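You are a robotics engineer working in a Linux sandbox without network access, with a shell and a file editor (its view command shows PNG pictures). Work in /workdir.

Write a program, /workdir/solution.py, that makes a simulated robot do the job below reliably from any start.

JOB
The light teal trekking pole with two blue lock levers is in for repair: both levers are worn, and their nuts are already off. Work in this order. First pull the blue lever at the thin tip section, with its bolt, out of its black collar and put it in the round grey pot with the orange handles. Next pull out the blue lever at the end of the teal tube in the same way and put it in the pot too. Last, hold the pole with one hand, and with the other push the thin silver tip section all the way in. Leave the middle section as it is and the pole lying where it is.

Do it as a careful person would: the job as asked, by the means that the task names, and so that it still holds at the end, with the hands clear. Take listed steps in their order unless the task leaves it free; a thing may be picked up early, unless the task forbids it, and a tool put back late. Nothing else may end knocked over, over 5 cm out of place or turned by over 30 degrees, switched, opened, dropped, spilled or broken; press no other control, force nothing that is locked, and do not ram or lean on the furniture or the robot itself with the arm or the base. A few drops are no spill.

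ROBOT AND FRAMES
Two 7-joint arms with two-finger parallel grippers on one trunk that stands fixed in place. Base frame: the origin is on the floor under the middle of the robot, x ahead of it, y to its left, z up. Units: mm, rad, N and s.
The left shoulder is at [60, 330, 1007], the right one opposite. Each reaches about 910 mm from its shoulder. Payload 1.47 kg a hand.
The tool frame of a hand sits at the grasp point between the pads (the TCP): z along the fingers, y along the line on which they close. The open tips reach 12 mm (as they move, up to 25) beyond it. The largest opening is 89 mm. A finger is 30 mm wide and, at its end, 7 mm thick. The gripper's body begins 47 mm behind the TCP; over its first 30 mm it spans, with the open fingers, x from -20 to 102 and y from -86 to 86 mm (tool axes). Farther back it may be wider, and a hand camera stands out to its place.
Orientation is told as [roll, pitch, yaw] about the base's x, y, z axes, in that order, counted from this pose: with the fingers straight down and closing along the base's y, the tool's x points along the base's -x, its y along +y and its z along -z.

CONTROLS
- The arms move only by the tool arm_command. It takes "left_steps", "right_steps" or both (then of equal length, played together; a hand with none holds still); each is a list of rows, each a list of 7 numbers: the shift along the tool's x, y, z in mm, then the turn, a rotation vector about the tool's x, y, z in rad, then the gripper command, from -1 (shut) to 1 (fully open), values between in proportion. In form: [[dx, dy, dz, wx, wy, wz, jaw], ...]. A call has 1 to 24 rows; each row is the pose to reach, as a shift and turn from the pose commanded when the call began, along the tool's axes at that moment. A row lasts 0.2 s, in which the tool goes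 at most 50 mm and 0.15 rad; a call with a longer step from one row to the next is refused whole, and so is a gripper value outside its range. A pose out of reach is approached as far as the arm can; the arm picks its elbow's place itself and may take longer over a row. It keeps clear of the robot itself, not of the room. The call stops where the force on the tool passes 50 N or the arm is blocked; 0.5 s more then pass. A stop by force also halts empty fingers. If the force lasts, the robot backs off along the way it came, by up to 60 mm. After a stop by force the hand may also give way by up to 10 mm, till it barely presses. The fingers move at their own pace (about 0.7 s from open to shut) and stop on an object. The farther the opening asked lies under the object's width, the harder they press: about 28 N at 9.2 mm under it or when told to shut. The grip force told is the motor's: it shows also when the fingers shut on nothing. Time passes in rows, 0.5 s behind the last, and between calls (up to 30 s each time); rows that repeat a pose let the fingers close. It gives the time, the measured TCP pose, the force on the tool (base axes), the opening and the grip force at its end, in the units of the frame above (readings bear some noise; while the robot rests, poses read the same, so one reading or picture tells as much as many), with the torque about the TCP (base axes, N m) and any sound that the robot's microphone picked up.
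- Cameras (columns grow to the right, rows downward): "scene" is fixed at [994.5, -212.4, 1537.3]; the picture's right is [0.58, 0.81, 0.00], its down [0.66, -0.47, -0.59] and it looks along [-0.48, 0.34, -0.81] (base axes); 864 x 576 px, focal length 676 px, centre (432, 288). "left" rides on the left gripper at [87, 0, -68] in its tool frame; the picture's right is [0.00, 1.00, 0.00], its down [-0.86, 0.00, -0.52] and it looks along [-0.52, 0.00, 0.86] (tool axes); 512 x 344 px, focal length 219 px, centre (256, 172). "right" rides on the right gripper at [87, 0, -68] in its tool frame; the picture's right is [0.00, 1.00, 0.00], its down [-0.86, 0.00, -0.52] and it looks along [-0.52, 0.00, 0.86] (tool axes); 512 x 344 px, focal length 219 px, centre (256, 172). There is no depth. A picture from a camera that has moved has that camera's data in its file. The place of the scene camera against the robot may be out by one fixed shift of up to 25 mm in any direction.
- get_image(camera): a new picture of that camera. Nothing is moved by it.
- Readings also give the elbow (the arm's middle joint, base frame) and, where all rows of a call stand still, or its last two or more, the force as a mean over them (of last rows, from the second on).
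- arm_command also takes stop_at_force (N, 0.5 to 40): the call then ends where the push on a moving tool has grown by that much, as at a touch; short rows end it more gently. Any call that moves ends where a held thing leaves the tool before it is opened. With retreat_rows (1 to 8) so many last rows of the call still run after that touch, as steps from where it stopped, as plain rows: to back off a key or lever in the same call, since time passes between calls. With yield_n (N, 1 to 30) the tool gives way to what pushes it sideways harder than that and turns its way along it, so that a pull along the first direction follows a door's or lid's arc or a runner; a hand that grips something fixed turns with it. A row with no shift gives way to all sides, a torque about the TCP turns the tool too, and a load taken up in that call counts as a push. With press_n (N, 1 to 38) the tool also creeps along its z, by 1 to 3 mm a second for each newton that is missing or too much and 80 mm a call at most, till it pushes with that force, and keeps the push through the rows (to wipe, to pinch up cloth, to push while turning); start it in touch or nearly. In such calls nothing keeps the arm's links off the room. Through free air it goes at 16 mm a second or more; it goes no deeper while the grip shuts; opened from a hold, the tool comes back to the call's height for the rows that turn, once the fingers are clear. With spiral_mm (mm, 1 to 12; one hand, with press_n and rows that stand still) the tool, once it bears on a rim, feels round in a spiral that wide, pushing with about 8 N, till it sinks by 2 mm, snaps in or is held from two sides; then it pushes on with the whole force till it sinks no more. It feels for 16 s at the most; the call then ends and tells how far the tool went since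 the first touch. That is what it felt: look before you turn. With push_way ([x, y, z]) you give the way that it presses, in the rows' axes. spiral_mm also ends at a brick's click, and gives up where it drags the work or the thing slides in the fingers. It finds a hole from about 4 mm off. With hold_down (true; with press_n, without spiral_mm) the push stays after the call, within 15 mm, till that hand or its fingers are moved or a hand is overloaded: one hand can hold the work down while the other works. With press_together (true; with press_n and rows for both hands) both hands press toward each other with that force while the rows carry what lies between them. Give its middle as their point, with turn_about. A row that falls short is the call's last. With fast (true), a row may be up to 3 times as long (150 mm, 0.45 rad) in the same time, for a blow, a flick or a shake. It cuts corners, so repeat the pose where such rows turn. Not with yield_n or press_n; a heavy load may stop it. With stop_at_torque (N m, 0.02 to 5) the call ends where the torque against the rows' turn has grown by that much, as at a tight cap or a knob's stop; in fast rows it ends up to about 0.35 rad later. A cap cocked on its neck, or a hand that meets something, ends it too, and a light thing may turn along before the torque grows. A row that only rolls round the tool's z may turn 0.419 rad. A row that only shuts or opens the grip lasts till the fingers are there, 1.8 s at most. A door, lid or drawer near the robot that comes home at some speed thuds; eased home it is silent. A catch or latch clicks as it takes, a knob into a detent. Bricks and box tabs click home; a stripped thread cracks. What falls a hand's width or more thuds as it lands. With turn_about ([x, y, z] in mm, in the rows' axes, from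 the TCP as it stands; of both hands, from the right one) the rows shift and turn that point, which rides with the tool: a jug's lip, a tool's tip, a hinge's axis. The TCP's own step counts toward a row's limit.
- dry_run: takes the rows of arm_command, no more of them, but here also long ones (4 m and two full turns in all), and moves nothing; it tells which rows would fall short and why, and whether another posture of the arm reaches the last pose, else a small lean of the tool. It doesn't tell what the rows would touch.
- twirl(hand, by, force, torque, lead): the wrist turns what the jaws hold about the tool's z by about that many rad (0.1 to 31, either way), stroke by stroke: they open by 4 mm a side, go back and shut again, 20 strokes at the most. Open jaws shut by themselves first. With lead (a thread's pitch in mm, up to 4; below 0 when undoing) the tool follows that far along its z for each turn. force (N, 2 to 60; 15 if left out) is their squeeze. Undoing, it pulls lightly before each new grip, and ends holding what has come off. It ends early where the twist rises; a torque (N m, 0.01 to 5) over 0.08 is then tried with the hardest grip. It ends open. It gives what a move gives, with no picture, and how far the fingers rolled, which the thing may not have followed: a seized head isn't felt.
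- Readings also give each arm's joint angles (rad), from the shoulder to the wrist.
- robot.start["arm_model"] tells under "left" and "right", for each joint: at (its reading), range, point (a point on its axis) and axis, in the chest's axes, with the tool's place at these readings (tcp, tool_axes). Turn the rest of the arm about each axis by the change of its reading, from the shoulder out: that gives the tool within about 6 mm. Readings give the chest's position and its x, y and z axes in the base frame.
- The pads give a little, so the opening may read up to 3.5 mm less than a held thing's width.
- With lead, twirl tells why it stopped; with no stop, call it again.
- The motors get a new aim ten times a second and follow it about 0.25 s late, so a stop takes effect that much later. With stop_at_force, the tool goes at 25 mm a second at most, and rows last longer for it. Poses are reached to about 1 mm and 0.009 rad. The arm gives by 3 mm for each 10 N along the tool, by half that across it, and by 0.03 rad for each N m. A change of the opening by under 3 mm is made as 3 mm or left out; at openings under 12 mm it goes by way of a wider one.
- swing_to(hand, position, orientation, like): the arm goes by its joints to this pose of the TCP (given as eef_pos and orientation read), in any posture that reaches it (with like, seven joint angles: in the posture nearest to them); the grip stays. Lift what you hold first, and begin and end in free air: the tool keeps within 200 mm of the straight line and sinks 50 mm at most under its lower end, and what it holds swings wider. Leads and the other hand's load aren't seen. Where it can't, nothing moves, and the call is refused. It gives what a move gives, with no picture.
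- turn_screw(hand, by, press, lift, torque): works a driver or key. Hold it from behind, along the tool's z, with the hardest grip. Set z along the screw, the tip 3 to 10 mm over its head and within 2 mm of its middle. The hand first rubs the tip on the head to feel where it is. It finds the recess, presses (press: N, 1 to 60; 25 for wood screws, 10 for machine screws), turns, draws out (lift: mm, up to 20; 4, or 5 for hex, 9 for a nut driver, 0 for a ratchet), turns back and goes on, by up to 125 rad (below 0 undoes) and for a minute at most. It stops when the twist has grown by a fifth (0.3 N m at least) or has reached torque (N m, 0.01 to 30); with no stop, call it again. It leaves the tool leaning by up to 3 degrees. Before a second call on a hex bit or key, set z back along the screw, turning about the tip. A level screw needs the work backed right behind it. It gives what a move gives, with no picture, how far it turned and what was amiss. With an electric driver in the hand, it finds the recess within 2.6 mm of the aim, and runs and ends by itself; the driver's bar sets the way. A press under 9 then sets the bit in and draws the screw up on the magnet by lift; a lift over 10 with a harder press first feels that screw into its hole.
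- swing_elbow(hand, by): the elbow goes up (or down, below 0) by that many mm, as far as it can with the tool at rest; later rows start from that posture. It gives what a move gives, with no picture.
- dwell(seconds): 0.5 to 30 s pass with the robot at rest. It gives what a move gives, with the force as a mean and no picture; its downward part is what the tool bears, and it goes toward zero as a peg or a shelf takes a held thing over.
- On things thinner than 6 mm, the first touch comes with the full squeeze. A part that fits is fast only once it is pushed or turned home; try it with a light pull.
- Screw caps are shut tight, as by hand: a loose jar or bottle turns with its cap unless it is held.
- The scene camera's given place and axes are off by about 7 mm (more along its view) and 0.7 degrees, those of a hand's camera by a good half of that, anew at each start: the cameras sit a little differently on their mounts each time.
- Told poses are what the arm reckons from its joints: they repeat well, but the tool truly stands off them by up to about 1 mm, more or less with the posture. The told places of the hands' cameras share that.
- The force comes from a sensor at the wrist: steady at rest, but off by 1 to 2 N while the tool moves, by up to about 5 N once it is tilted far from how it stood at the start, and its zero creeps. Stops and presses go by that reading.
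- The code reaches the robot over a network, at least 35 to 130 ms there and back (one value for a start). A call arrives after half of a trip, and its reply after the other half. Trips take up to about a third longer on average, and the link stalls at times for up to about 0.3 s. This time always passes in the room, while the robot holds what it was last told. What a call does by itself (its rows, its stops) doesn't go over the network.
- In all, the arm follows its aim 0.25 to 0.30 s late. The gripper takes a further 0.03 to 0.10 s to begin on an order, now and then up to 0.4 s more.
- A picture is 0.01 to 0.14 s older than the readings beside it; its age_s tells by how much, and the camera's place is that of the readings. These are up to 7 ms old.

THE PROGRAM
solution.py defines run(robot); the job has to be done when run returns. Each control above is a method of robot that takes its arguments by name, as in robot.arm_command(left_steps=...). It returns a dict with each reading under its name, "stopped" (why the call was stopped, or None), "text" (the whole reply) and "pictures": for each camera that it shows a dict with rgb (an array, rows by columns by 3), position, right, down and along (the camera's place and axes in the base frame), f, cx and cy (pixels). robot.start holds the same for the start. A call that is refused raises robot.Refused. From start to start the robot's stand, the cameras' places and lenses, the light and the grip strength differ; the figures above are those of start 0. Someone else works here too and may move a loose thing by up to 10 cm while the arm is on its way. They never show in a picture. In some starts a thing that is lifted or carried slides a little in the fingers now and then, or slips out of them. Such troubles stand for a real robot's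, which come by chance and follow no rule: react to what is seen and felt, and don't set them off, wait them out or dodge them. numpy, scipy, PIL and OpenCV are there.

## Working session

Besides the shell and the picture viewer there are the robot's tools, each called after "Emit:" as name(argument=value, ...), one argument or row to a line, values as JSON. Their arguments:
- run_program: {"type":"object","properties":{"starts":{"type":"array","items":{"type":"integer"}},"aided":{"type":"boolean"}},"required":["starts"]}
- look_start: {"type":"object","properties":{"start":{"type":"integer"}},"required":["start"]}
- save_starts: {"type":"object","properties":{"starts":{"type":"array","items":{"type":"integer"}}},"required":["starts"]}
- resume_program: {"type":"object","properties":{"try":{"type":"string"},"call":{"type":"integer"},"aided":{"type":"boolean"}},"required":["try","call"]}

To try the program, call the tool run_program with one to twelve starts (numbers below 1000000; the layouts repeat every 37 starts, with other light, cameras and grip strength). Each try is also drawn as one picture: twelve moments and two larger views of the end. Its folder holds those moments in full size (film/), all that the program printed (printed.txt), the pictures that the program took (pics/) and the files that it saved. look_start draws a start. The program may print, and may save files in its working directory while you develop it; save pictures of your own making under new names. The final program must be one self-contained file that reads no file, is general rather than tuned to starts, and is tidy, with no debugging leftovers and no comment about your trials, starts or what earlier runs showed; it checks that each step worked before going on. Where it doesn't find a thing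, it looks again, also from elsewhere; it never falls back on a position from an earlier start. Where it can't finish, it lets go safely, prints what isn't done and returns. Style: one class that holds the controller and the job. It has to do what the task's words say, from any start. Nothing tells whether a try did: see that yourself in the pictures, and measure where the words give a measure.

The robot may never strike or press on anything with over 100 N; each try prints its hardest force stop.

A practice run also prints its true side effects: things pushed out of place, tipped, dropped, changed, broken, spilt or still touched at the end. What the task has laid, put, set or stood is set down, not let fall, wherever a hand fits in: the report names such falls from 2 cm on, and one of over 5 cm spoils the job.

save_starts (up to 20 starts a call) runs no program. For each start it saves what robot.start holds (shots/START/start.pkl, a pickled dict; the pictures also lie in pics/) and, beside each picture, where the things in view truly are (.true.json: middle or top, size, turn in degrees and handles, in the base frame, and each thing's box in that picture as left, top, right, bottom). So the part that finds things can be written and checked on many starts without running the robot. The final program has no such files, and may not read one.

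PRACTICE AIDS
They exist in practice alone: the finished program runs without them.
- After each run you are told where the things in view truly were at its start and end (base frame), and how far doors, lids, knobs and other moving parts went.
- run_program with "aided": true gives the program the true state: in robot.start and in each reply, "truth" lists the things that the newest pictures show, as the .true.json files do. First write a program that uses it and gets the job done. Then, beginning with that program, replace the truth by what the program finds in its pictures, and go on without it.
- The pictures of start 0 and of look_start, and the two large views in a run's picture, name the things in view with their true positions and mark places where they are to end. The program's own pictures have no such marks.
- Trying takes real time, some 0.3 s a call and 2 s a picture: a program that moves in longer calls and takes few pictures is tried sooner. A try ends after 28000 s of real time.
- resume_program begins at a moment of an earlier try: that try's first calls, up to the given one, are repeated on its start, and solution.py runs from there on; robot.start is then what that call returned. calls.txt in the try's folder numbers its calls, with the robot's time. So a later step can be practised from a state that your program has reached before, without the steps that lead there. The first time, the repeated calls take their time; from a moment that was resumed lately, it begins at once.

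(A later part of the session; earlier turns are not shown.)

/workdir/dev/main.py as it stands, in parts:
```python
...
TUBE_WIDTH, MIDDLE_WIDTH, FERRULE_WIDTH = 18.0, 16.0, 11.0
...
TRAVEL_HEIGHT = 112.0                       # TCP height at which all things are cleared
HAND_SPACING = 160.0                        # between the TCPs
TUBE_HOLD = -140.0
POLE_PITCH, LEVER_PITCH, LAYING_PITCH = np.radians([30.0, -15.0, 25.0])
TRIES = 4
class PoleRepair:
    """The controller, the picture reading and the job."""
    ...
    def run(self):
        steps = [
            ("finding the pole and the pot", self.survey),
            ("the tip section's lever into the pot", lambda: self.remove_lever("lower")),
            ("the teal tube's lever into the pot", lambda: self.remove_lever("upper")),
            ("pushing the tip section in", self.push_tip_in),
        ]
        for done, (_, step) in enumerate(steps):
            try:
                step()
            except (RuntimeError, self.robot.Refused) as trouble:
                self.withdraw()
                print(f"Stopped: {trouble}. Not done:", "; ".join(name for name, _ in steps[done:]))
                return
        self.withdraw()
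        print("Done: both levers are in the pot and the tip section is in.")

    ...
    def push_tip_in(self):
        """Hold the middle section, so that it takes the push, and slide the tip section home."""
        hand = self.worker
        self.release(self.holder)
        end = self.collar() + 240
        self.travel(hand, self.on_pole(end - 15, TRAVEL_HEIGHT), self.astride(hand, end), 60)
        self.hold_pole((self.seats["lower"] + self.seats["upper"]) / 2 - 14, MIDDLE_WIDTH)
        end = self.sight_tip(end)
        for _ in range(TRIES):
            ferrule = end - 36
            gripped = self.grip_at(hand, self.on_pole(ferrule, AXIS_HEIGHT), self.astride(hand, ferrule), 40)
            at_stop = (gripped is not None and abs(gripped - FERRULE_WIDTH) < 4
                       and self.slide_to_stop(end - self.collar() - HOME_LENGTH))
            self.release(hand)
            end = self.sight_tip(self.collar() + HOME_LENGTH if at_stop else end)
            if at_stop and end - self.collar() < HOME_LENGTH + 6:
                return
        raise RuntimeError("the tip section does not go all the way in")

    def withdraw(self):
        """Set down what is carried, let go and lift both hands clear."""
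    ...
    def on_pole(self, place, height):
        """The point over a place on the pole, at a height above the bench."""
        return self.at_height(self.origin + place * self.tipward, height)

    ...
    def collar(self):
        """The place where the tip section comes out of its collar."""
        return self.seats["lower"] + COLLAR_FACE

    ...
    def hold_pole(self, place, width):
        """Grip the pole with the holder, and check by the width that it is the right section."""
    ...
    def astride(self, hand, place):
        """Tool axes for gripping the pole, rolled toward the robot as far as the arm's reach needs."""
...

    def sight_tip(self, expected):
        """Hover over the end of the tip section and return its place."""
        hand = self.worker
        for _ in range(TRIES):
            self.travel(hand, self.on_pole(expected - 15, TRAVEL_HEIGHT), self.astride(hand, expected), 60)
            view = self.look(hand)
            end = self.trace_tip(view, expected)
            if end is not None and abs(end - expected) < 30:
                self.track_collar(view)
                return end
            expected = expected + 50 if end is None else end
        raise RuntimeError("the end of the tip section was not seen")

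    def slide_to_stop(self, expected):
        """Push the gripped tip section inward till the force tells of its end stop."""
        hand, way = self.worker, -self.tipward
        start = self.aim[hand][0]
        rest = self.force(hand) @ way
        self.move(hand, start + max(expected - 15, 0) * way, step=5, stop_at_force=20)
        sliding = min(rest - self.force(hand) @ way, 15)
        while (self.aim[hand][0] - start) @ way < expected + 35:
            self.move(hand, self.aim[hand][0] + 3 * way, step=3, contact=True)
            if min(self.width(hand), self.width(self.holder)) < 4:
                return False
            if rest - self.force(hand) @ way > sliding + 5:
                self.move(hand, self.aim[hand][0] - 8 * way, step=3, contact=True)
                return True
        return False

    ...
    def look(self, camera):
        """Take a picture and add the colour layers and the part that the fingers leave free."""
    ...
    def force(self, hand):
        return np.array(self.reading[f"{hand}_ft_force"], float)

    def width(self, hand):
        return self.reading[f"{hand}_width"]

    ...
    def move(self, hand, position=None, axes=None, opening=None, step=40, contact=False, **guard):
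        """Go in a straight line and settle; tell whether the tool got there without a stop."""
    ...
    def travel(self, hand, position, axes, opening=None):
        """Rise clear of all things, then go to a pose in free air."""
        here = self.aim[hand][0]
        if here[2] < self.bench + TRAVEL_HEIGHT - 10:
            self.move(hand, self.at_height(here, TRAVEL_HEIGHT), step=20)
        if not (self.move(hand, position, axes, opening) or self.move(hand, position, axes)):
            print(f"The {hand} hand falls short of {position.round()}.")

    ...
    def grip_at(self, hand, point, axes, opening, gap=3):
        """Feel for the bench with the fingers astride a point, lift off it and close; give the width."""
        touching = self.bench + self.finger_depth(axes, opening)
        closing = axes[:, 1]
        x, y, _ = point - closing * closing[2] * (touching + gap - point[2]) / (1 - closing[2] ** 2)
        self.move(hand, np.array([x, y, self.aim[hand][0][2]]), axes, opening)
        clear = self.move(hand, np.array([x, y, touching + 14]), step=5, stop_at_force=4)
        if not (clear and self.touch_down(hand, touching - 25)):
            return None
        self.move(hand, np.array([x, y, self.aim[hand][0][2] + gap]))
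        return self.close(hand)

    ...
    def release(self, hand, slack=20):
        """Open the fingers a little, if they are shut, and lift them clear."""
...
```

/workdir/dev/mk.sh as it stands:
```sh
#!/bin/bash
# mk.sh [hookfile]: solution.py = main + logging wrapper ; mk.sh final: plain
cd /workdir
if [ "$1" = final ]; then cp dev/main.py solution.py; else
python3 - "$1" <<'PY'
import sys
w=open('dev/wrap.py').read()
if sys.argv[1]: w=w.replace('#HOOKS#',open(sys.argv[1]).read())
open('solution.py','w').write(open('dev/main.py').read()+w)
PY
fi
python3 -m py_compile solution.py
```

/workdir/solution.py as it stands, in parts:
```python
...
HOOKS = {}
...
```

```bash
cd /workdir && python3 - <<'E'
s=open('dev/main.py').read()
old=s[s.index("        end = self.collar() + 240\n"):s.index("            ferrule = end - 36\n")]
new='''        end = self.collar() + TIP_SEARCH
        for _ in range(TRIES):
            if abs(self.width(self.holder) - MIDDLE_WIDTH) > 3:
                self.release(self.holder)
                self.hover_over_tip(end)
                self.hold_pole((self.seats["lower"] + self.seats["upper"]) / 2 - 14, MIDDLE_WIDTH)
                end = self.sight_tip(end)
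'''
s=s.replace(old,new)
s=s.replace('''    def sight_tip(self, expected):
        """Hover over the end of the tip section and return its place."""
        hand = self.worker
        for _ in range(TRIES):
            self.travel(hand, self.on_pole(expected - 15, TRAVEL_HEIGHT), self.astride(hand, expected), 60)
            view = self.look(hand)
''','''    def hover_over_tip(self, end):
        self.travel(self.worker, self.on_pole(end - 15, TRAVEL_HEIGHT), self.astride(self.worker, end), 60)

    def sight_tip(self, expected):
        """Look for the end of the tip section and return its place."""
        for _ in range(TRIES):
            self.hover_over_tip(expected)
            view = self.look(self.worker)
''')
s=s.replace('''TUBE_HOLD = -140.0
''','''TUBE_HOLD = -140.0                          # where the teal tube is held
TIP_SEARCH = 240.0                          # how far beyond its collar the tip is first looked for
''')
s=s.replace('''        hand, way = self.worker, -self.tipward
        start = self.aim[hand][0]
        rest = self.force(hand) @ way
        self.move(hand, start + max(expected - 15, 0) * way, step=5, stop_at_force=20)
''','''        hand, way = self.worker, -self.tipward
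        rest = self.force(hand) @ way
        self.move(hand, self.aim[hand][0] + max(expected - 15, 0) * way, step=5, stop_at_force=20)
''')
s=s.replace('''        while (self.aim[hand][0] - start) @ way < expected + 35:
''','''        for _ in range(17):
''')
s=s.replace('''            except (RuntimeError, self.robot.Refused) as trouble:
                self.withdraw()''','''            except (RuntimeError, ValueError, IndexError, self.robot.Refused) as trouble:
                self.withdraw()''')
open('dev/main.py','w').write(s)
import ast,re
t=ast.parse(s)
names=[n.id for n in ast.walk(t) if isinstance(n,ast.Name) and isinstance(n.ctx,ast.Store) and n.id.isupper()]
print([n for n in names if len(re.findall(r'\b'+n+r'\b',s))<2])
print([f.name for f in ast.walk(t) if isinstance(f,ast.FunctionDef) and len(re.findall(r'\b'+f.name+r'\b',s))<2])
print(max(len(l) for l in s.split('\n')))
E
cat > dev/h_tmp.py <<'E'
# the first survey poses are made to fail, to exercise the others
def _scn(self, n): return int(abs(self.robot.start['pictures']['scene']['position'][0]) * 10) % n
_fp = PoleRepair.find_pole; _N = [0]
def _find_pole(self, views):
    _N[0] += 1
    r = _fp(self, views); print('** survey', _N[0], r, self.origin, self.bench)
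    if _N[0] <= 1 + (_scn(self, 3) > 0): self.bench = None; return False
    return r
PoleRepair.find_pole = _find_pole
E
dev/mk.sh dev/h_tmp.py
```

```text
[]
['__init__']
114
```

Emit:
run_program(
  starts=[1,7],
)

```text
start 1: the program ran to its end; ended at 183 s after 103 calls; force stops 0; side effects: none; picture: runs/019_start1/film.png
truly, at the start (base frame, mm): pole twelve middle section middle [670.0, 15.0, 722.0], slid to 80.0 (shut 0.0, open 340.0); camping pot middle [525.0, -68.0, 730.0], turned -90.0 degrees; number twelve trekking pole middle [667.0, 198.0, 729.0], turned -90.0 degrees; pole twelve lower section middle [670.0, -160.0, 721.0], slid to 150.0 (shut 0.0, open 330.0); white spare lever handle middle [511.0, -108.0, 722.0], turned to 110.0 degrees (shut 0.0, open 110.0); white spare lever middle [515.0, -95.0, 722.0], turned -79.0 degrees; pole twelve lower thumb nut middle [495.0, -90.0, 714.0], turned -90.0 degrees; pole twelve worn lower lever handle middle [649.0, -163.0, 741.0], turned to 110.0 degrees (shut 0.0, open 110.0); bare lock bolt middle [547.0, -62.0, 732.0], turned -90.0 degrees; pole twelve upper thumb nut middle [485.0, -65.0, 714.0], turned -90.0 degrees; spare thumb nut middle [498.0, -51.0, 714.0], turned -68.0 degrees; lock collar middle [559.0, -56.0, 725.0], turned -90.0 degrees; inner pot handle middle [468.0, -21.0, 732.0], turned to 0.0 degrees (shut 0.0, open 115.0); outer pot handle middle [478.0, -3.0, 732.0], turned to 0.0 degrees (shut 0.0, open 115.0); wrist strap middle [670.0, 415.0, 724.0]; cam pad middle [522.0, -28.0, 714.0], turned -48.0 degrees
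truly, at the end (base frame, mm): pole twelve middle section middle [668.0, 15.0, 722.0], slid to 80.5 (shut 0.0, open 340.0); worn lower lock lever middle [555.0, -84.0, 718.0], turned -102.0 degrees; camping pot middle [525.0, -68.0, 730.0], turned -90.0 degrees; number twelve trekking pole middle [666.0, 198.0, 729.0], turned -90.0 degrees; worn upper lock lever middle [544.0, -97.0, 716.0], turned -75.0 degrees; pole twelve lower section middle [668.0, -10.0, 722.0], slid to 0.0 (shut 0.0, open 330.0); wrist strap middle [672.0, 415.0, 724.0]; white spare lever handle middle [511.0, -108.0, 722.0], turned to 110.0 degrees (shut 0.0, open 110.0); white spare lever middle [515.0, -95.0, 722.0], turned -79.0 degrees; pole twelve lower thumb nut middle [495.0, -90.0, 714.0], turned -90.0 degrees; pole twelve worn upper lever handle middle [556.0, -94.0, 720.0], turned to 110.0 degrees (shut 0.0, open 110.0); bare lock bolt middle [547.0, -62.0, 732.0], turned -90.0 degrees; pole twelve worn lower lever handle middle [568.0, -87.0, 717.0], turned to 110.0 degrees (shut 0.0, open 110.0); pole twelve upper thumb nut middle [485.0, -65.0, 714.0], turned -90.0 degrees; spare thumb nut middle [498.0, -51.0, 714.0], turned -68.0 degrees; lock collar middle [559.0, -55.0, 725.0], turned -90.0 degrees
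truly, parts that move: pole twelve middle section slides from 0 (shut) to 340 (open) mm: 80 at the start, 80 to 80.5 on the way, 80.5 at the end; pole twelve lower section slides from 0 (shut) to 330 (open) mm: 150 at the start, -0 to 150 on the way, 0 at the end; white spare lever handle turns from 0 (shut) to 110 (open) degrees: 110 at the start, 110 to 110 on the way, 110 at the end; pole twelve worn lower lever handle turns from 0 (shut) to 110 (open) degrees: 110 at the start, 109.9 to 110 on the way, 110 at the end; inner pot handle turns from 0 (shut) to 115 (open) degrees: 0 at the start, 0 to 0 on the way, 0 at the end; outer pot handle turns from 0 (shut) to 115 (open) degrees: 0 at the start, 0 to 0 on the way, 0 at the end; pole twelve worn upper lever handle turns from 0 (shut) to 110 (open) degrees: 110 at the start, 110 to 110 on the way, 110 at the end; spares drawer slides from 0 (shut) to 300 (open) mm: 0 at the start, 0 to 0 on the way, 0 at the end
** survey 1 True [660.3 -16.  735.4] 723.1593678530849
** survey 2 True [661.7 -15.5 733.3] 721.3170532269644
Done: both levers are in the pot and the tip section is in.

start 7: the program ran to its end; ended at 189 s after 108 calls; force stops 0; side effects: none; picture: runs/019_start7/film.png
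truly, at the start (base frame, mm): pole twelve middle section middle [720.0, 65.0, 722.0], slid to 80.0 (shut 0.0, open 340.0); camping pot middle [575.0, -19.0, 730.0], turned -90.0 degrees; number twelve trekking pole middle [717.0, 247.0, 729.0], turned -90.0 degrees; pole twelve lower section middle [720.0, -110.0, 721.0], slid to 150.0 (shut 0.0, open 330.0); white spare lever handle middle [561.0, -58.0, 722.0], turned to 110.0 degrees (shut 0.0, open 110.0); white spare lever middle [565.0, -45.0, 722.0], turned -79.0 degrees; pole twelve lower thumb nut middle [545.0, -40.0, 714.0], turned -90.0 degrees; pole twelve upper thumb nut middle [535.0, -15.0, 714.0], turned -90.0 degrees; inner pot handle middle [518.0, 29.0, 732.0], turned to 0.0 degrees (shut 0.0, open 115.0); outer pot handle middle [528.0, 47.0, 732.0], turned to 0.0 degrees (shut 0.0, open 115.0); bare lock bolt middle [597.0, -12.0, 732.0], turned -90.0 degrees; spare thumb nut middle [548.0, -1.0, 714.0], turned -68.0 degrees; lock collar middle [609.0, -6.0, 725.0], turned -90.0 degrees; cam pad middle [572.0, 22.0, 714.0], turned -48.0 degrees; pole twelve worn lower lever handle middle [699.0, -114.0, 741.0], turned to 110.0 degrees (shut 0.0, open 110.0); pole twelve worn upper lever handle middle [699.0, 7.0, 742.0], turned to 110.0 degrees (shut 0.0, open 110.0)
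truly, at the end (base frame, mm): pole twelve middle section middle [721.0, 64.0, 722.0], slid to 80.6 (shut 0.0, open 340.0); worn lower lock lever middle [599.0, -37.0, 718.0], turned -105.0 degrees; camping pot middle [575.0, -19.0, 730.0], turned -90.0 degrees; number twelve trekking pole middle [720.0, 248.0, 729.0], turned -91.0 degrees; worn upper lock lever middle [608.0, -47.0, 727.0], turned -65.0 degrees; pole twelve lower section middle [721.0, 39.0, 722.0], slid to 0.0 (shut 0.0, open 330.0); outer pot handle middle [528.0, 47.0, 732.0], turned to 0.0 degrees (shut 0.0, open 115.0); white spare lever handle middle [561.0, -58.0, 722.0], turned to 110.0 degrees (shut 0.0, open 110.0); inner pot handle middle [518.0, 29.0, 732.0], turned to 0.0 degrees (shut 0.0, open 115.0); wrist strap middle [727.0, 465.0, 724.0]; white spare lever middle [565.0, -45.0, 722.0], turned -79.0 degrees; pole twelve lower thumb nut middle [545.0, -40.0, 714.0], turned -90.0 degrees; spares drawer middle [612.0, -325.0, 593.0], slid to 0.0 (shut 0.0, open 300.0); pole twelve worn upper lever handle middle [620.0, -42.0, 723.0], turned to 110.0 degrees (shut 0.0, open 110.0); pole twelve upper thumb nut middle [535.0, -15.0, 714.0], turned -90.0 degrees; pole twelve worn lower lever handle middle [612.0, -41.0, 717.0], turned to 110.0 degrees (shut 0.0, open 110.0)
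truly, parts that move: pole twelve middle section slides from 0 (shut) to 340 (open) mm: 80 at the start, 80 to 80.6 on the way, 80.6 at the end; pole twelve lower section slides from 0 (shut) to 330 (open) mm: 150 at the start, -0 to 150 on the way, 0 at the end; white spare lever handle turns from 0 (shut) to 110 (open) degrees: 110 at the start, 110 to 110 on the way, 110 at the end; inner pot handle turns from 0 (shut) to 115 (open) degrees: 0 at the start, 0 to 0 on the way, 0 at the end; outer pot handle turns from 0 (shut) to 115 (open) degrees: 0 at the start, 0 to 0 on the way, 0 at the end; pole twelve worn lower lever handle turns from 0 (shut) to 110 (open) degrees: 110 at the start, 110 to 110 on the way, 110 at the end; pole twelve worn upper lever handle turns from 0 (shut) to 110 (open) degrees: 110 at the start, 109.9 to 110 on the way, 110 at the end; spares drawer slides from 0 (shut) to 300 (open) mm: 0 at the start, 0 to 0 on the way, 0 at the end
** survey 1 True [720.   29.9 726.9] 717.2077048479147
** survey 2 True [717.8  30.7 728.3] 718.0439477837756
** survey 3 True [720.2  31.2 726.6] 717.595982972732
Done: both levers are in the pot and the tip section is in.
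```

```bash
cd /workdir && for d in runs/0{07,08,09,10,11,12,13,14,15,16,17,18,19}_*; do [ -f $d/log.txt ] && echo -n "$(basename $d):$(grep -m1 'find_pole.*True' $d/log.txt | sed 's/.*bench \([0-9.]*\).*/\1/') $(grep 'camera_error' $d/log.txt | sed 's/.*-> //' | tr -d '\n' | tr -s ' ')"$'\n'; done | awk -F'[_:]' '!s[$2]++'
```

```text
007_start40: 
008_start41:712.0 [-2.9 2. 0. ]None[-3.2 -1.4 13.2]
009_start42:710.8 [-1.6 0.3 6.9][-1.3 0.3 0.3]
010_start43:714.7 [ 1.2 -0.8 3.9][-0.9 0.8 5.8]
010_start44:710.0 [ 3.6 -1.1 -5.3][1. 0.7 2.3]
010_start45:716.5 [-3.3 0.1 5.8][-2.7 1.2 7.6]
010_start46:709.5 [-3.2 1.4 2.3][-0.2 -0.8 2.1]
011_start47:717.4 [ 4.9 -3.4 -0.7][-0.8 1.1 4.4]
011_start48:705.6 [ 0.6 -1.3 -4.8][-1.8 0.6 1.8]
011_start49:711.9 [2.7 0.7 5.4][-2. 0.6 -2.1]
013_start50:710.2 [1.4 2.4 6. ][-4.1 0.4 4.3]
014_start101:712.2 [-3.5 0.8 5. ][-3.5 2. 3. ]
014_start102:706.0 [ 1.5 4. -3.2][-4.7 0.9 5.5]
014_start103:712.9 [ 3. 2.3 -2.7][-2.7 -0.9 6.6]
014_start104:720.0 [ 0.9 -2.6 6.8][ 4.6 -1. 1.1]
014_start105:709.0 [0.1 1.4 0.2][ 0.1 -0.8 1.1]
014_start106:728.3 [-2. -1.8 10.5][-3.5 -1.4 11.2]
015_start2:721.2 [-2.8 -0.4 4.5][ 1. -0.1 0.4]
015_start4:718.5 [-0.1 0.1 0.5][-0.4 1.7 8.2]
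015_start8:717.8 [ 0.6 -2.5 11.5][-0.9 -1.8 1.1]
016_start3:709.2 [-3.2 4.6 5.2][ 0. -0.4 -3. ]
018_start0:713.6 [-2.5 -4.4 4.5][ 3.1 1.9 -3. ]
018_start1:723.7 [-3.2 -2. 6.6][1.1 2.2 5.2]
019_start7:717.2 [-1.6 2.2 9.3][ 3.8 0.5 -0.4]
```

```bash
cd /workdir && sed -i 's/touching + 14\]), step=5/touching + 18]), step=5/; s/self.touch_down(hand, touching - 25)/self.touch_down(hand, touching - 50)/' dev/main.py && grep -n "touching + 18\|touching - 50" dev/main.py && dev/mk.sh && grep -c "HOOKS\[" solution.py
```

```text
885:        clear = self.move(hand, np.array([x, y, touching + 18]), step=5, stop_at_force=4)
886:        if not (clear and self.touch_down(hand, touching - 50)):
2
```

Emit:
run_program(
  starts=[207,318,429,540,651,762,873,984,1095,2206,3317,4428],
)

```text
start 207: the program ran to its end; ended at 181 s after 95 calls; force stops 0; side effects: none; picture: runs/020_start207/film.png
truly, at the start (base frame, mm): pole twelve middle section middle [720.0, 65.0, 722.0], slid to 80.0 (shut 0.0, open 340.0); camping pot middle [575.0, -19.0, 730.0], turned -90.0 degrees; number twelve trekking pole middle [717.0, 247.0, 729.0], turned -90.0 degrees; pole twelve lower section middle [720.0, -110.0, 721.0], slid to 150.0 (shut 0.0, open 330.0); white spare lever handle middle [561.0, -58.0, 722.0], turned to 110.0 degrees (shut 0.0, open 110.0); pole twelve lower thumb nut middle [545.0, -40.0, 714.0], turned -90.0 degrees; outer pot handle middle [528.0, 47.0, 732.0], turned to 0.0 degrees (shut 0.0, open 115.0); pole twelve upper thumb nut middle [535.0, -15.0, 714.0], turned -90.0 degrees; inner pot handle middle [518.0, 29.0, 732.0], turned to 0.0 degrees (shut 0.0, open 115.0); bare lock bolt middle [597.0, -12.0, 732.0], turned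 -90.0 degrees; spare thumb nut middle [548.0, -1.0, 714.0], turned -68.0 degrees; lock collar middle [609.0, -6.0, 725.0], turned -90.0 degrees; pole twelve worn lower lever handle middle [699.0, -114.0, 741.0], turned to 110.0 degrees (shut 0.0, open 110.0); cam pad middle [572.0, 22.0, 714.0], turned -48.0 degrees; pole twelve worn upper lever handle middle [699.0, 7.0, 742.0], turned to 110.0 degrees (shut 0.0, open 110.0)
truly, at the end (base frame, mm): pole twelve middle section middle [721.0, 64.0, 722.0], slid to 80.5 (shut 0.0, open 340.0); worn lower lock lever middle [603.0, -39.0, 718.0], turned -95.0 degrees; camping pot middle [575.0, -19.0, 730.0], turned -90.0 degrees; number twelve trekking pole middle [719.0, 248.0, 729.0], turned -90.0 degrees; worn upper lock lever middle [591.0, -51.0, 716.0], turned -91.0 degrees; pole twelve lower section middle [721.0, 40.0, 722.0], slid to 0.0 (shut 0.0, open 330.0); outer pot handle middle [528.0, 47.0, 732.0], turned to 0.0 degrees (shut 0.0, open 115.0); white spare lever handle middle [561.0, -58.0, 722.0], turned to 110.0 degrees (shut 0.0, open 110.0); wrist strap middle [722.0, 465.0, 724.0]; inner pot handle middle [518.0, 29.0, 732.0], turned to 0.0 degrees (shut 0.0, open 115.0); white spare lever middle [565.0, -45.0, 722.0], turned -79.0 degrees; pole twelve lower thumb nut middle [545.0, -40.0, 714.0], turned -90.0 degrees; pole twelve worn upper lever handle middle [604.0, -52.0, 720.0], turned to 110.0 degrees (shut 0.0, open 110.0); spares drawer middle [612.0, -325.0, 593.0], slid to 0.0 (shut 0.0, open 300.0); pole twelve upper thumb nut middle [535.0, -15.0, 714.0], turned -90.0 degrees; pole twelve worn lower lever handle middle [617.0, -40.0, 717.0], turned to 110.0 degrees (shut 0.0, open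 110.0)
truly, parts that move: pole twelve middle section slides from 0 (shut) to 340 (open) mm: 80 at the start, 80 to 80.6 on the way, 80.5 at the end; pole twelve lower section slides from 0 (shut) to 330 (open) mm: 150 at the start, -0 to 150 on the way, 0 at the end; white spare lever handle turns from 0 (shut) to 110 (open) degrees: 110 at the start, 110 to 110 on the way, 110 at the end; outer pot handle turns from 0 (shut) to 115 (open) degrees: 0 at the start, 0 to 0 on the way, 0 at the end; inner pot handle turns from 0 (shut) to 115 (open) degrees: 0 at the start, 0 to 0 on the way, 0 at the end; pole twelve worn lower lever handle turns from 0 (shut) to 110 (open) degrees: 110 at the start, 109.9 to 110 on the way, 110 at the end; pole twelve worn upper lever handle turns from 0 (shut) to 110 (open) degrees: 110 at the start, 109.4 to 110 on the way, 110 at the end; tool drawer slides from 0 (shut) to 300 (open) mm: 0 at the start, 0 to 0 on the way, 0 at the end
Done: both levers are in the pot and the tip section is in.

start 318: the program ran to its end; ended at 177 s after 96 calls; force stops 0; side effects: none; picture: runs/020_start318/film.png
truly, at the start (base frame, mm): pole twelve middle section middle [720.0, 65.0, 722.0], slid to 80.0 (shut 0.0, open 340.0); camping pot middle [575.0, -19.0, 730.0], turned -90.0 degrees; number twelve trekking pole middle [717.0, 247.0, 729.0], turned -90.0 degrees; pole twelve lower section middle [720.0, -110.0, 721.0], slid to 150.0 (shut 0.0, open 330.0); outer pot handle middle [528.0, 47.0, 732.0], turned to 0.0 degrees (shut 0.0, open 115.0); white spare lever handle middle [561.0, -58.0, 722.0], turned to 110.0 degrees (shut 0.0, open 110.0); inner pot handle middle [518.0, 29.0, 732.0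], turned to 0.0 degrees (shut 0.0, open 115.0); pole twelve worn lower lever handle middle [699.0, -114.0, 741.0], turned to 110.0 degrees (shut 0.0, open 110.0); pole twelve lower thumb nut middle [545.0, -40.0, 714.0], turned -90.0 degrees; bare lock bolt middle [597.0, -12.0, 732.0], turned -90.0 degrees; pole twelve upper thumb nut middle [535.0, -15.0, 714.0], turned -90.0 degrees; spare thumb nut middle [548.0, -1.0, 714.0], turned -68.0 degrees; lock collar middle [609.0, -6.0, 725.0], turned -90.0 degrees; cam pad middle [572.0, 22.0, 714.0], turned -48.0 degrees; pole twelve worn upper lever handle middle [699.0, 7.0, 742.0], turned to 110.0 degrees (shut 0.0, open 110.0); spares drawer middle [612.0, -325.0, 593.0], slid to 0.0 (shut 0.0, open 300.0)
truly, at the end (base frame, mm): pole twelve middle section middle [723.0, 64.0, 722.0], slid to 80.6 (shut 0.0, open 340.0); worn lower lock lever middle [604.0, -32.0, 718.0], turned -130.0 degrees; camping pot middle [575.0, -19.0, 730.0], turned -90.0 degrees; number twelve trekking pole middle [723.0, 248.0, 729.0], turned -91.0 degrees; worn upper lock lever middle [585.0, -46.0, 717.0], turned -111.0 degrees; pole twelve lower section middle [723.0, 40.0, 722.0], slid to 0.0 (shut 0.0, open 330.0); outer pot handle middle [528.0, 47.0, 732.0], turned to 0.0 degrees (shut 0.0, open 115.0); white spare lever handle middle [561.0, -58.0, 722.0], turned to 110.0 degrees (shut 0.0, open 110.0); inner pot handle middle [518.0, 29.0, 732.0], turned to 0.0 degrees (shut 0.0, open 115.0); wrist strap middle [730.0, 465.0, 724.0]; white spare lever middle [565.0, -45.0, 722.0], turned -79.0 degrees; pole twelve lower thumb nut middle [545.0, -40.0, 714.0], turned -90.0 degrees; pole twelve worn upper lever handle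 middle [597.0, -51.0, 719.0], turned to 110.0 degrees (shut 0.0, open 110.0); spares drawer middle [612.0, -325.0, 593.0], slid to 0.0 (shut 0.0, open 300.0); pole twelve upper thumb nut middle [535.0, -15.0, 714.0], turned -90.0 degrees; pole twelve worn lower lever handle middle [614.0, -41.0, 717.0], turned to 110.0 degrees (shut 0.0, open 110.0)
truly, parts that move: pole twelve middle section slides from 0 (shut) to 340 (open) mm: 80 at the start, 80 to 80.6 on the way, 80.6 at the end; pole twelve lower section slides from 0 (shut) to 330 (open) mm: 150 at the start, -0 to 150 on the way, 0 at the end; outer pot handle turns from 0 (shut) to 115 (open) degrees: 0 at the start, 0 to 0 on the way, 0 at the end; white spare lever handle turns from 0 (shut) to 110 (open) degrees: 110 at the start, 110 to 110 on the way, 110 at the end; inner pot handle turns from 0 (shut) to 115 (open) degrees: 0 at the start, 0 to 0 on the way, 0 at the end; pole twelve worn lower lever handle turns from 0 (shut) to 110 (open) degrees: 110 at the start, 109.9 to 110 on the way, 110 at the end; pole twelve worn upper lever handle turns from 0 (shut) to 110 (open) degrees: 110 at the start, 110 to 110 on the way, 110 at the end; spares drawer slides from 0 (shut) to 300 (open) mm: 0 at the start, 0 to 0 on the way, 0 at the end
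Done: both levers are in the pot and the tip section is in.

start 429: the program ran to its end; ended at 178 s after 98 calls; force stops 0; side effects: none; picture: runs/020_start429/film.png
truly, at the start (base frame, mm): pole twelve middle section middle [720.0, 65.0, 722.0], slid to 80.0 (shut 0.0, open 340.0); camping pot middle [575.0, -19.0, 730.0], turned -90.0 degrees; number twelve trekking pole middle [717.0, 247.0, 729.0], turned -90.0 degrees; pole twelve lower section middle [720.0, -110.0, 721.0], slid to 150.0 (shut 0.0, open 330.0); outer pot handle middle [528.0, 47.0, 732.0], turned to 0.0 degrees (shut 0.0, open 115.0); inner pot handle middle [518.0, 29.0, 732.0], turned to 0.0 degrees (shut 0.0, open 115.0); pole twelve worn lower lever handle middle [699.0, -114.0, 741.0], turned to 110.0 degrees (shut 0.0, open 110.0); white spare lever handle middle [561.0, -58.0, 722.0], turned to 110.0 degrees (shut 0.0, open 110.0); white spare lever middle [565.0, -45.0, 722.0], turned -79.0 degrees; cam pad middle [572.0, 22.0, 714.0], turned -48.0 degrees; pole twelve lower thumb nut middle [545.0, -40.0, 714.0], turned -90.0 degrees; spare thumb nut middle [548.0, -1.0, 714.0], turned -68.0 degrees; bare lock bolt middle [597.0, -12.0, 732.0], turned -90.0 degrees; pole twelve upper thumb nut middle [535.0, -15.0, 714.0], turned -90.0 degrees; lock collar middle [609.0, -6.0, 725.0], turned -90.0 degrees; pole twelve worn upper lever handle middle [699.0, 7.0, 742.0], turned to 110.0 degrees (shut 0.0, open 110.0)
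truly, at the end (base frame, mm): pole twelve middle section middle [719.0, 66.0, 722.0], slid to 79.8 (shut 0.0, open 340.0); camping pot middle [575.0, -19.0, 730.0], turned -90.0 degrees; number twelve trekking pole middle [718.0, 248.0, 729.0], turned -91.0 degrees; worn upper lock lever middle [592.0, -47.0, 719.0], turned -98.0 degrees; pole twelve lower section middle [719.0, 41.0, 722.0], slid to 0.0 (shut 0.0, open 330.0); outer pot handle middle [528.0, 47.0, 732.0], turned to 0.0 degrees (shut 0.0, open 115.0); white spare lever handle middle [561.0, -58.0, 722.0], turned to 110.0 degrees (shut 0.0, open 110.0); wrist strap middle [724.0, 465.0, 724.0]; inner pot handle middle [518.0, 29.0, 732.0], turned to 0.0 degrees (shut 0.0, open 115.0); white spare lever middle [565.0, -45.0, 722.0], turned -79.0 degrees; pole twelve lower thumb nut middle [545.0, -40.0, 714.0], turned -90.0 degrees; pole twelve worn upper lever handle middle [604.0, -51.0, 723.0], turned to 110.0 degrees (shut 0.0, open 110.0); spares drawer middle [612.0, -325.0, 593.0], slid to 0.0 (shut 0.0, open 300.0); pole twelve worn lower lever handle middle [617.0, -43.0, 721.0], turned to 109.9 degrees (shut 0.0, open 110.0); pole twelve upper thumb nut middle [535.0, -15.0, 714.0], turned -90.0 degrees; cam pad middle [572.0, 22.0, 714.0], turned -48.0 degrees
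truly, parts that move: pole twelve middle section slides from 0 (shut) to 340 (open) mm: 80 at the start, 79.4 to 80 on the way, 79.8 at the end; pole twelve lower section slides from 0 (shut) to 330 (open) mm: 150 at the start, -0 to 150 on the way, 0 at the end; outer pot handle turns from 0 (shut) to 115 (open) degrees: 0 at the start, 0 to 0 on the way, 0 at the end; inner pot handle turns from 0 (shut) to 115 (open) degrees: 0 at the start, 0 to 0 on the way, 0 at the end; pole twelve worn lower lever handle turns from 0 (shut) to 110 (open) degrees: 110 at the start, 109.9 to 110 on the way, 109.9 at the end; white spare lever handle turns from 0 (shut) to 110 (open) degrees: 110 at the start, 110 to 110 on the way, 110 at the end; pole twelve worn upper lever handle turns from 0 (shut) to 110 (open) degrees: 110 at the start, 110 to 110 on the way, 110 at the end; spares drawer slides from 0 (shut) to 300 (open) mm: 0 at the start, 0 to 0 on the way, 0 at the end
Done: both levers are in the pot and the tip section is in.

start 540: the program ran to its end; ended at 183 s after 96 calls; force stops 0; side effects: none; picture: runs/020_start540/film.png
truly, at the start (base frame, mm): pole twelve middle section middle [720.0, 65.0, 722.0], slid to 80.0 (shut 0.0, open 340.0); camping pot middle [575.0, -19.0, 730.0], turned -90.0 degrees; number twelve trekking pole middle [717.0, 247.0, 729.0], turned -90.0 degrees; pole twelve lower section middle [720.0, -110.0, 721.0], slid to 150.0 (shut 0.0, open 330.0); outer pot handle middle [528.0, 47.0, 732.0], turned to 0.0 degrees (shut 0.0, open 115.0); inner pot handle middle [518.0, 29.0, 732.0], turned to 0.0 degrees (shut 0.0, open 115.0); cam pad middle [572.0, 22.0, 714.0], turned -48.0 degrees;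 spare thumb nut middle [548.0, -1.0, 714.0], turned -68.0 degrees; pole twelve upper thumb nut middle [535.0, -15.0, 714.0], turned -90.0 degrees; bare lock bolt middle [597.0, -12.0, 732.0], turned -90.0 degrees; lock collar middle [609.0, -6.0, 725.0], turned -90.0 degrees; pole twelve lower thumb nut middle [545.0, -40.0, 714.0], turned -90.0 degrees; white spare lever handle middle [561.0, -58.0, 722.0], turned to 110.0 degrees (shut 0.0, open 110.0); pole twelve worn upper lever handle middle [699.0, 7.0, 742.0], turned to 110.0 degrees (shut 0.0, open 110.0); tool drawer middle [612.0, 212.0, 593.0], slid to 0.0 (shut 0.0, open 300.0); pole twelve worn lower lever handle middle [699.0, -114.0, 741.0], turned to 110.0 degrees (shut 0.0, open 110.0)
truly, at the end (base frame, mm): pole twelve middle section middle [722.0, 65.0, 722.0], slid to 80.0 (shut 0.0, open 340.0); worn lower lock lever middle [598.0, -56.0, 718.0], turned -75.0 degrees; camping pot middle [575.0, -19.0, 730.0], turned -90.0 degrees; number twelve trekking pole middle [720.0, 248.0, 729.0], turned -90.0 degrees; worn upper lock lever middle [582.0, -43.0, 717.0], turned -76.0 degrees; pole twelve lower section middle [722.0, 41.0, 722.0], slid to 0.0 (shut 0.0, open 330.0); outer pot handle middle [528.0, 47.0, 732.0], turned to 0.0 degrees (shut 0.0, open 115.0); white spare lever handle middle [561.0, -58.0, 722.0], turned to 110.0 degrees (shut 0.0, open 110.0); wrist strap middle [724.0, 465.0, 724.0]; inner pot handle middle [518.0, 29.0, 732.0], turned to 0.0 degrees (shut 0.0, open 115.0); white spare lever middle [564.0, -45.0, 722.0], turned -78.0 degrees; pole twelve lower thumb nut middle [545.0, -40.0, 714.0], turned -90.0 degrees; pole twelve worn lower lever handle middle [611.0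, -53.0, 717.0], turned to 109.9 degrees (shut 0.0, open 110.0); spares drawer middle [612.0, -325.0, 593.0], slid to 0.0 (shut 0.0, open 300.0); pole twelve worn upper lever handle middle [595.0, -40.0, 719.0], turned to 110.0 degrees (shut 0.0, open 110.0); pole twelve upper thumb nut middle [535.0, -15.0, 714.0], turned -90.0 degrees
truly, parts that move: pole twelve middle section slides from 0 (shut) to 340 (open) mm: 80 at the start, 79.5 to 80 on the way, 80 at the end; pole twelve lower section slides from 0 (shut) to 330 (open) mm: 150 at the start, -0 to 150 on the way, 0 at the end; outer pot handle turns from 0 (shut) to 115 (open) degrees: 0 at the start, 0 to 0 on the way, 0 at the end; inner pot handle turns from 0 (shut) to 115 (open) degrees: 0 at the start, 0 to 0 on the way, 0 at the end; white spare lever handle turns from 0 (shut) to 110 (open) degrees: 110 at the start, 110 to 110 on the way, 110 at the end; pole twelve worn upper lever handle turns from 0 (shut) to 110 (open) degrees: 110 at the start, 109.9 to 110 on the way, 110 at the end; tool drawer slides from 0 (shut) to 300 (open) mm: 0 at the start, 0 to 0 on the way, 0 at the end; pole twelve worn lower lever handle turns from 0 (shut) to 110 (open) degrees: 110 at the start, 109.9 to 110 on the way, 109.9 at the end
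Done: both levers are in the pot and the tip section is in.

start 651: the program ran to its end; ended at 183 s after 98 calls; force stops 0; side effects: none; picture: runs/020_start651/film.png
truly, at the start (base frame, mm): pole twelve middle section middle [720.0, 65.0, 722.0], slid to 80.0 (shut 0.0, open 340.0); camping pot middle [575.0, -18.0, 730.0], turned -90.0 degrees; number twelve trekking pole middle [717.0, 248.0, 729.0], turned -90.0 degrees; pole twelve lower section middle [720.0, -110.0, 721.0], slid to 150.0 (shut 0.0, open 330.0); white spare lever handle middle [561.0, -58.0, 722.0], turned to 110.0 degrees (shut 0.0, open 110.0); pole twelve lower thumb nut middle [545.0, -40.0, 714.0], turned -90.0 degrees; bare lock bolt middle [597.0, -12.0, 732.0], turned -90.0 degrees; pole twelve upper thumb nut middle [535.0, -15.0, 714.0], turned -90.0 degrees; pole twelve worn lower lever handle middle [699.0, -113.0, 741.0], turned to 110.0 degrees (shut 0.0, open 110.0); outer pot handle middle [528.0, 47.0, 732.0], turned to 0.0 degrees (shut 0.0, open 115.0); spare thumb nut middle [548.0, -1.0, 714.0], turned -68.0 degrees; inner pot handle middle [518.0, 29.0, 732.0], turned to 0.0 degrees (shut 0.0, open 115.0); lock collar middle [609.0, -6.0, 725.0], turned -90.0 degrees; cam pad middle [572.0, 22.0, 714.0], turned -48.0 degrees; pole twelve worn upper lever handle middle [699.0, 8.0, 742.0], turned to 110.0 degrees (shut 0.0, open 110.0); spares drawer middle [612.0, -325.0, 593.0], slid to 0.0 (shut 0.0, open 300.0)
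truly, at the end (base frame, mm): pole twelve middle section middle [720.0, 65.0, 722.0], slid to 80.4 (shut 0.0, open 340.0); worn lower lock lever middle [604.0, -41.0, 718.0], turned -99.0 degrees; camping pot middle [575.0, -18.0, 730.0], turned -90.0 degrees; number twelve trekking pole middle [720.0, 248.0, 729.0], turned -91.0 degrees; worn upper lock lever middle [587.0, -52.0, 718.0], turned -115.0 degrees; pole twelve lower section middle [720.0, 40.0, 722.0], slid to 0.0 (shut 0.0, open 330.0); outer pot handle middle [528.0, 47.0, 732.0], turned to 0.0 degrees (shut 0.0, open 115.0); white spare lever handle middle [561.0, -58.0, 722.0], turned to 110.0 degrees (shut 0.0, open 110.0); wrist strap middle [726.0, 465.0, 724.0]; inner pot handle middle [518.0, 29.0, 732.0], turned to 0.0 degrees (shut 0.0, open 115.0); white spare lever middle [565.0, -45.0, 722.0], turned -79.0 degrees; pole twelve lower thumb nut middle [545.0, -40.0, 714.0], turned -90.0 degrees; pole twelve worn upper lever handle middle [599.0, -58.0, 717.0], turned to 110.0 degrees (shut 0.0, open 110.0); spares drawer middle [612.0, -325.0, 593.0], slid to 0.0 (shut 0.0, open 300.0); pole twelve upper thumb nut middle [535.0, -15.0, 714.0], turned -90.0 degrees; pole twelve worn lower lever handle middle [617.0, -44.0, 717.0], turned to 110.0 degrees (shut 0.0, open 110.0)
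truly, parts that move: pole twelve middle section slides from 0 (shut) to 340 (open) mm: 80 at the start, 80 to 80.5 on the way, 80.4 at the end; pole twelve lower section slides from 0 (shut) to 330 (open) mm: 150 at the start, -0 to 150 on the way, 0 at the end; white spare lever handle turns from 0 (shut) to 110 (open) degrees: 110 at the start, 110 to 110 on the way, 110 at the end; pole twelve worn lower lever handle turns from 0 (shut) to 110 (open) degrees: 110 at the start, 109.9 to 110 on the way, 110 at the end; outer pot handle turns from 0 (shut) to 115 (open) degrees: 0 at the start, 0 to 0 on the way, 0 at the end; inner pot handle turns from 0 (shut) to 115 (open) degrees: 0 at the start, 0 to 0 on the way, 0 at the end; pole twelve worn upper lever handle turns from 0 (shut) to 110 (open) degrees: 110 at the start, 110 to 110 on the way, 110 at the end; spares drawer slides from 0 (shut) to 300 (open) mm: 0 at the start, 0 to 0 on the way, 0 at the end
Done: both levers are in the pot and the tip section is in.

start 762: the program ran to its end; ended at 179 s after 98 calls; force stops 0; side effects: none; picture: runs/020_start762/film.png
truly, at the start (base frame, mm): pole twelve middle section middle [720.0, 65.0, 722.0], slid to 80.0 (shut 0.0, open 340.0); camping pot middle [575.0, -19.0, 730.0], turned -90.0 degrees; number twelve trekking pole middle [717.0, 247.0, 729.0], turned -90.0 degrees; pole twelve lower section middle [720.0, -110.0, 721.0], slid to 150.0 (shut 0.0, open 330.0); outer pot handle middle [528.0, 47.0, 732.0], turned to 0.0 degrees (shut 0.0, open 115.0); inner pot handle middle [518.0, 29.0, 732.0], turned to 0.0 degrees (shut 0.0, open 115.0); white spare lever handle middle [561.0, -58.0, 722.0], turned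 to 110.0 degrees (shut 0.0, open 110.0); white spare lever middle [565.0, -45.0, 722.0], turned -79.0 degrees; cam pad middle [572.0, 22.0, 714.0], turned -48.0 degrees; pole twelve lower thumb nut middle [545.0, -40.0, 714.0], turned -90.0 degrees; spare thumb nut middle [548.0, -1.0, 714.0], turned -68.0 degrees; bare lock bolt middle [597.0, -12.0, 732.0], turned -90.0 degrees; pole twelve upper thumb nut middle [535.0, -15.0, 714.0], turned -90.0 degrees; lock collar middle [609.0, -6.0, 725.0], turned -90.0 degrees; pole twelve worn lower lever handle middle [699.0, -114.0, 741.0], turned to 110.0 degrees (shut 0.0, open 110.0); pole twelve worn upper lever handle middle [699.0, 7.0, 742.0], turned to 110.0 degrees (shut 0.0, open 110.0)
truly, at the end (base frame, mm): pole twelve middle section middle [722.0, 65.0, 722.0], slid to 80.3 (shut 0.0, open 340.0); worn lower lock lever middle [599.0, -34.0, 718.0], turned -112.0 degrees; camping pot middle [575.0, -19.0, 730.0], turned -90.0 degrees; number twelve trekking pole middle [722.0, 248.0, 729.0], turned -91.0 degrees; worn upper lock lever middle [596.0, -55.0, 722.0], turned -70.0 degrees; pole twelve lower section middle [722.0, 40.0, 722.0], slid to 0.0 (shut 0.0, open 330.0); outer pot handle middle [528.0, 47.0, 732.0], turned to 0.0 degrees (shut 0.0, open 115.0); white spare lever handle middle [562.0, -58.0, 722.0], turned to 110.0 degrees (shut 0.0, open 110.0); inner pot handle middle [518.0, 29.0, 732.0], turned to 0.0 degrees (shut 0.0, open 115.0); wrist strap middle [729.0, 465.0, 724.0]; white spare lever middle [565.0, -45.0, 722.0], turned -79.0 degrees; pole twelve worn upper lever handle middle [608.0, -59.0, 725.0], turned to 110.0 degrees (shut 0.0, open 110.0); pole twelve lower thumb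 nut middle [545.0, -40.0, 714.0], turned -90.0 degrees; spares drawer middle [612.0, -325.0, 593.0], slid to 0.0 (shut 0.0, open 300.0); pole twelve upper thumb nut middle [535.0, -15.0, 714.0], turned -90.0 degrees; pole twelve worn lower lever handle middle [611.0, -39.0, 717.0], turned to 110.0 degrees (shut 0.0, open 110.0)
truly, parts that move: pole twelve middle section slides from 0 (shut) to 340 (open) mm: 80 at the start, 79.9 to 80.3 on the way, 80.3 at the end; pole twelve lower section slides from 0 (shut) to 330 (open) mm: 150 at the start, -0 to 150 on the way, 0 at the end; outer pot handle turns from 0 (shut) to 115 (open) degrees: 0 at the start, 0 to 0 on the way, 0 at the end; inner pot handle turns from 0 (shut) to 115 (open) degrees: 0 at the start, 0 to 0 on the way, 0 at the end; white spare lever handle turns from 0 (shut) to 110 (open) degrees: 110 at the start, 110 to 110 on the way, 110 at the end; pole twelve worn lower lever handle turns from 0 (shut) to 110 (open) degrees: 110 at the start, 109.9 to 110 on the way, 110 at the end; pole twelve worn upper lever handle turns from 0 (shut) to 110 (open) degrees: 110 at the start, 109.9 to 110 on the way, 110 at the end; spares drawer slides from 0 (shut) to 300 (open) mm: 0 at the start, 0 to 0 on the way, 0 at the end
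Done: both levers are in the pot and the tip section is in.

start 873: the program ran to its end; ended at 177 s after 94 calls; force stops 0; side effects: none; picture: runs/020_start873/film.png
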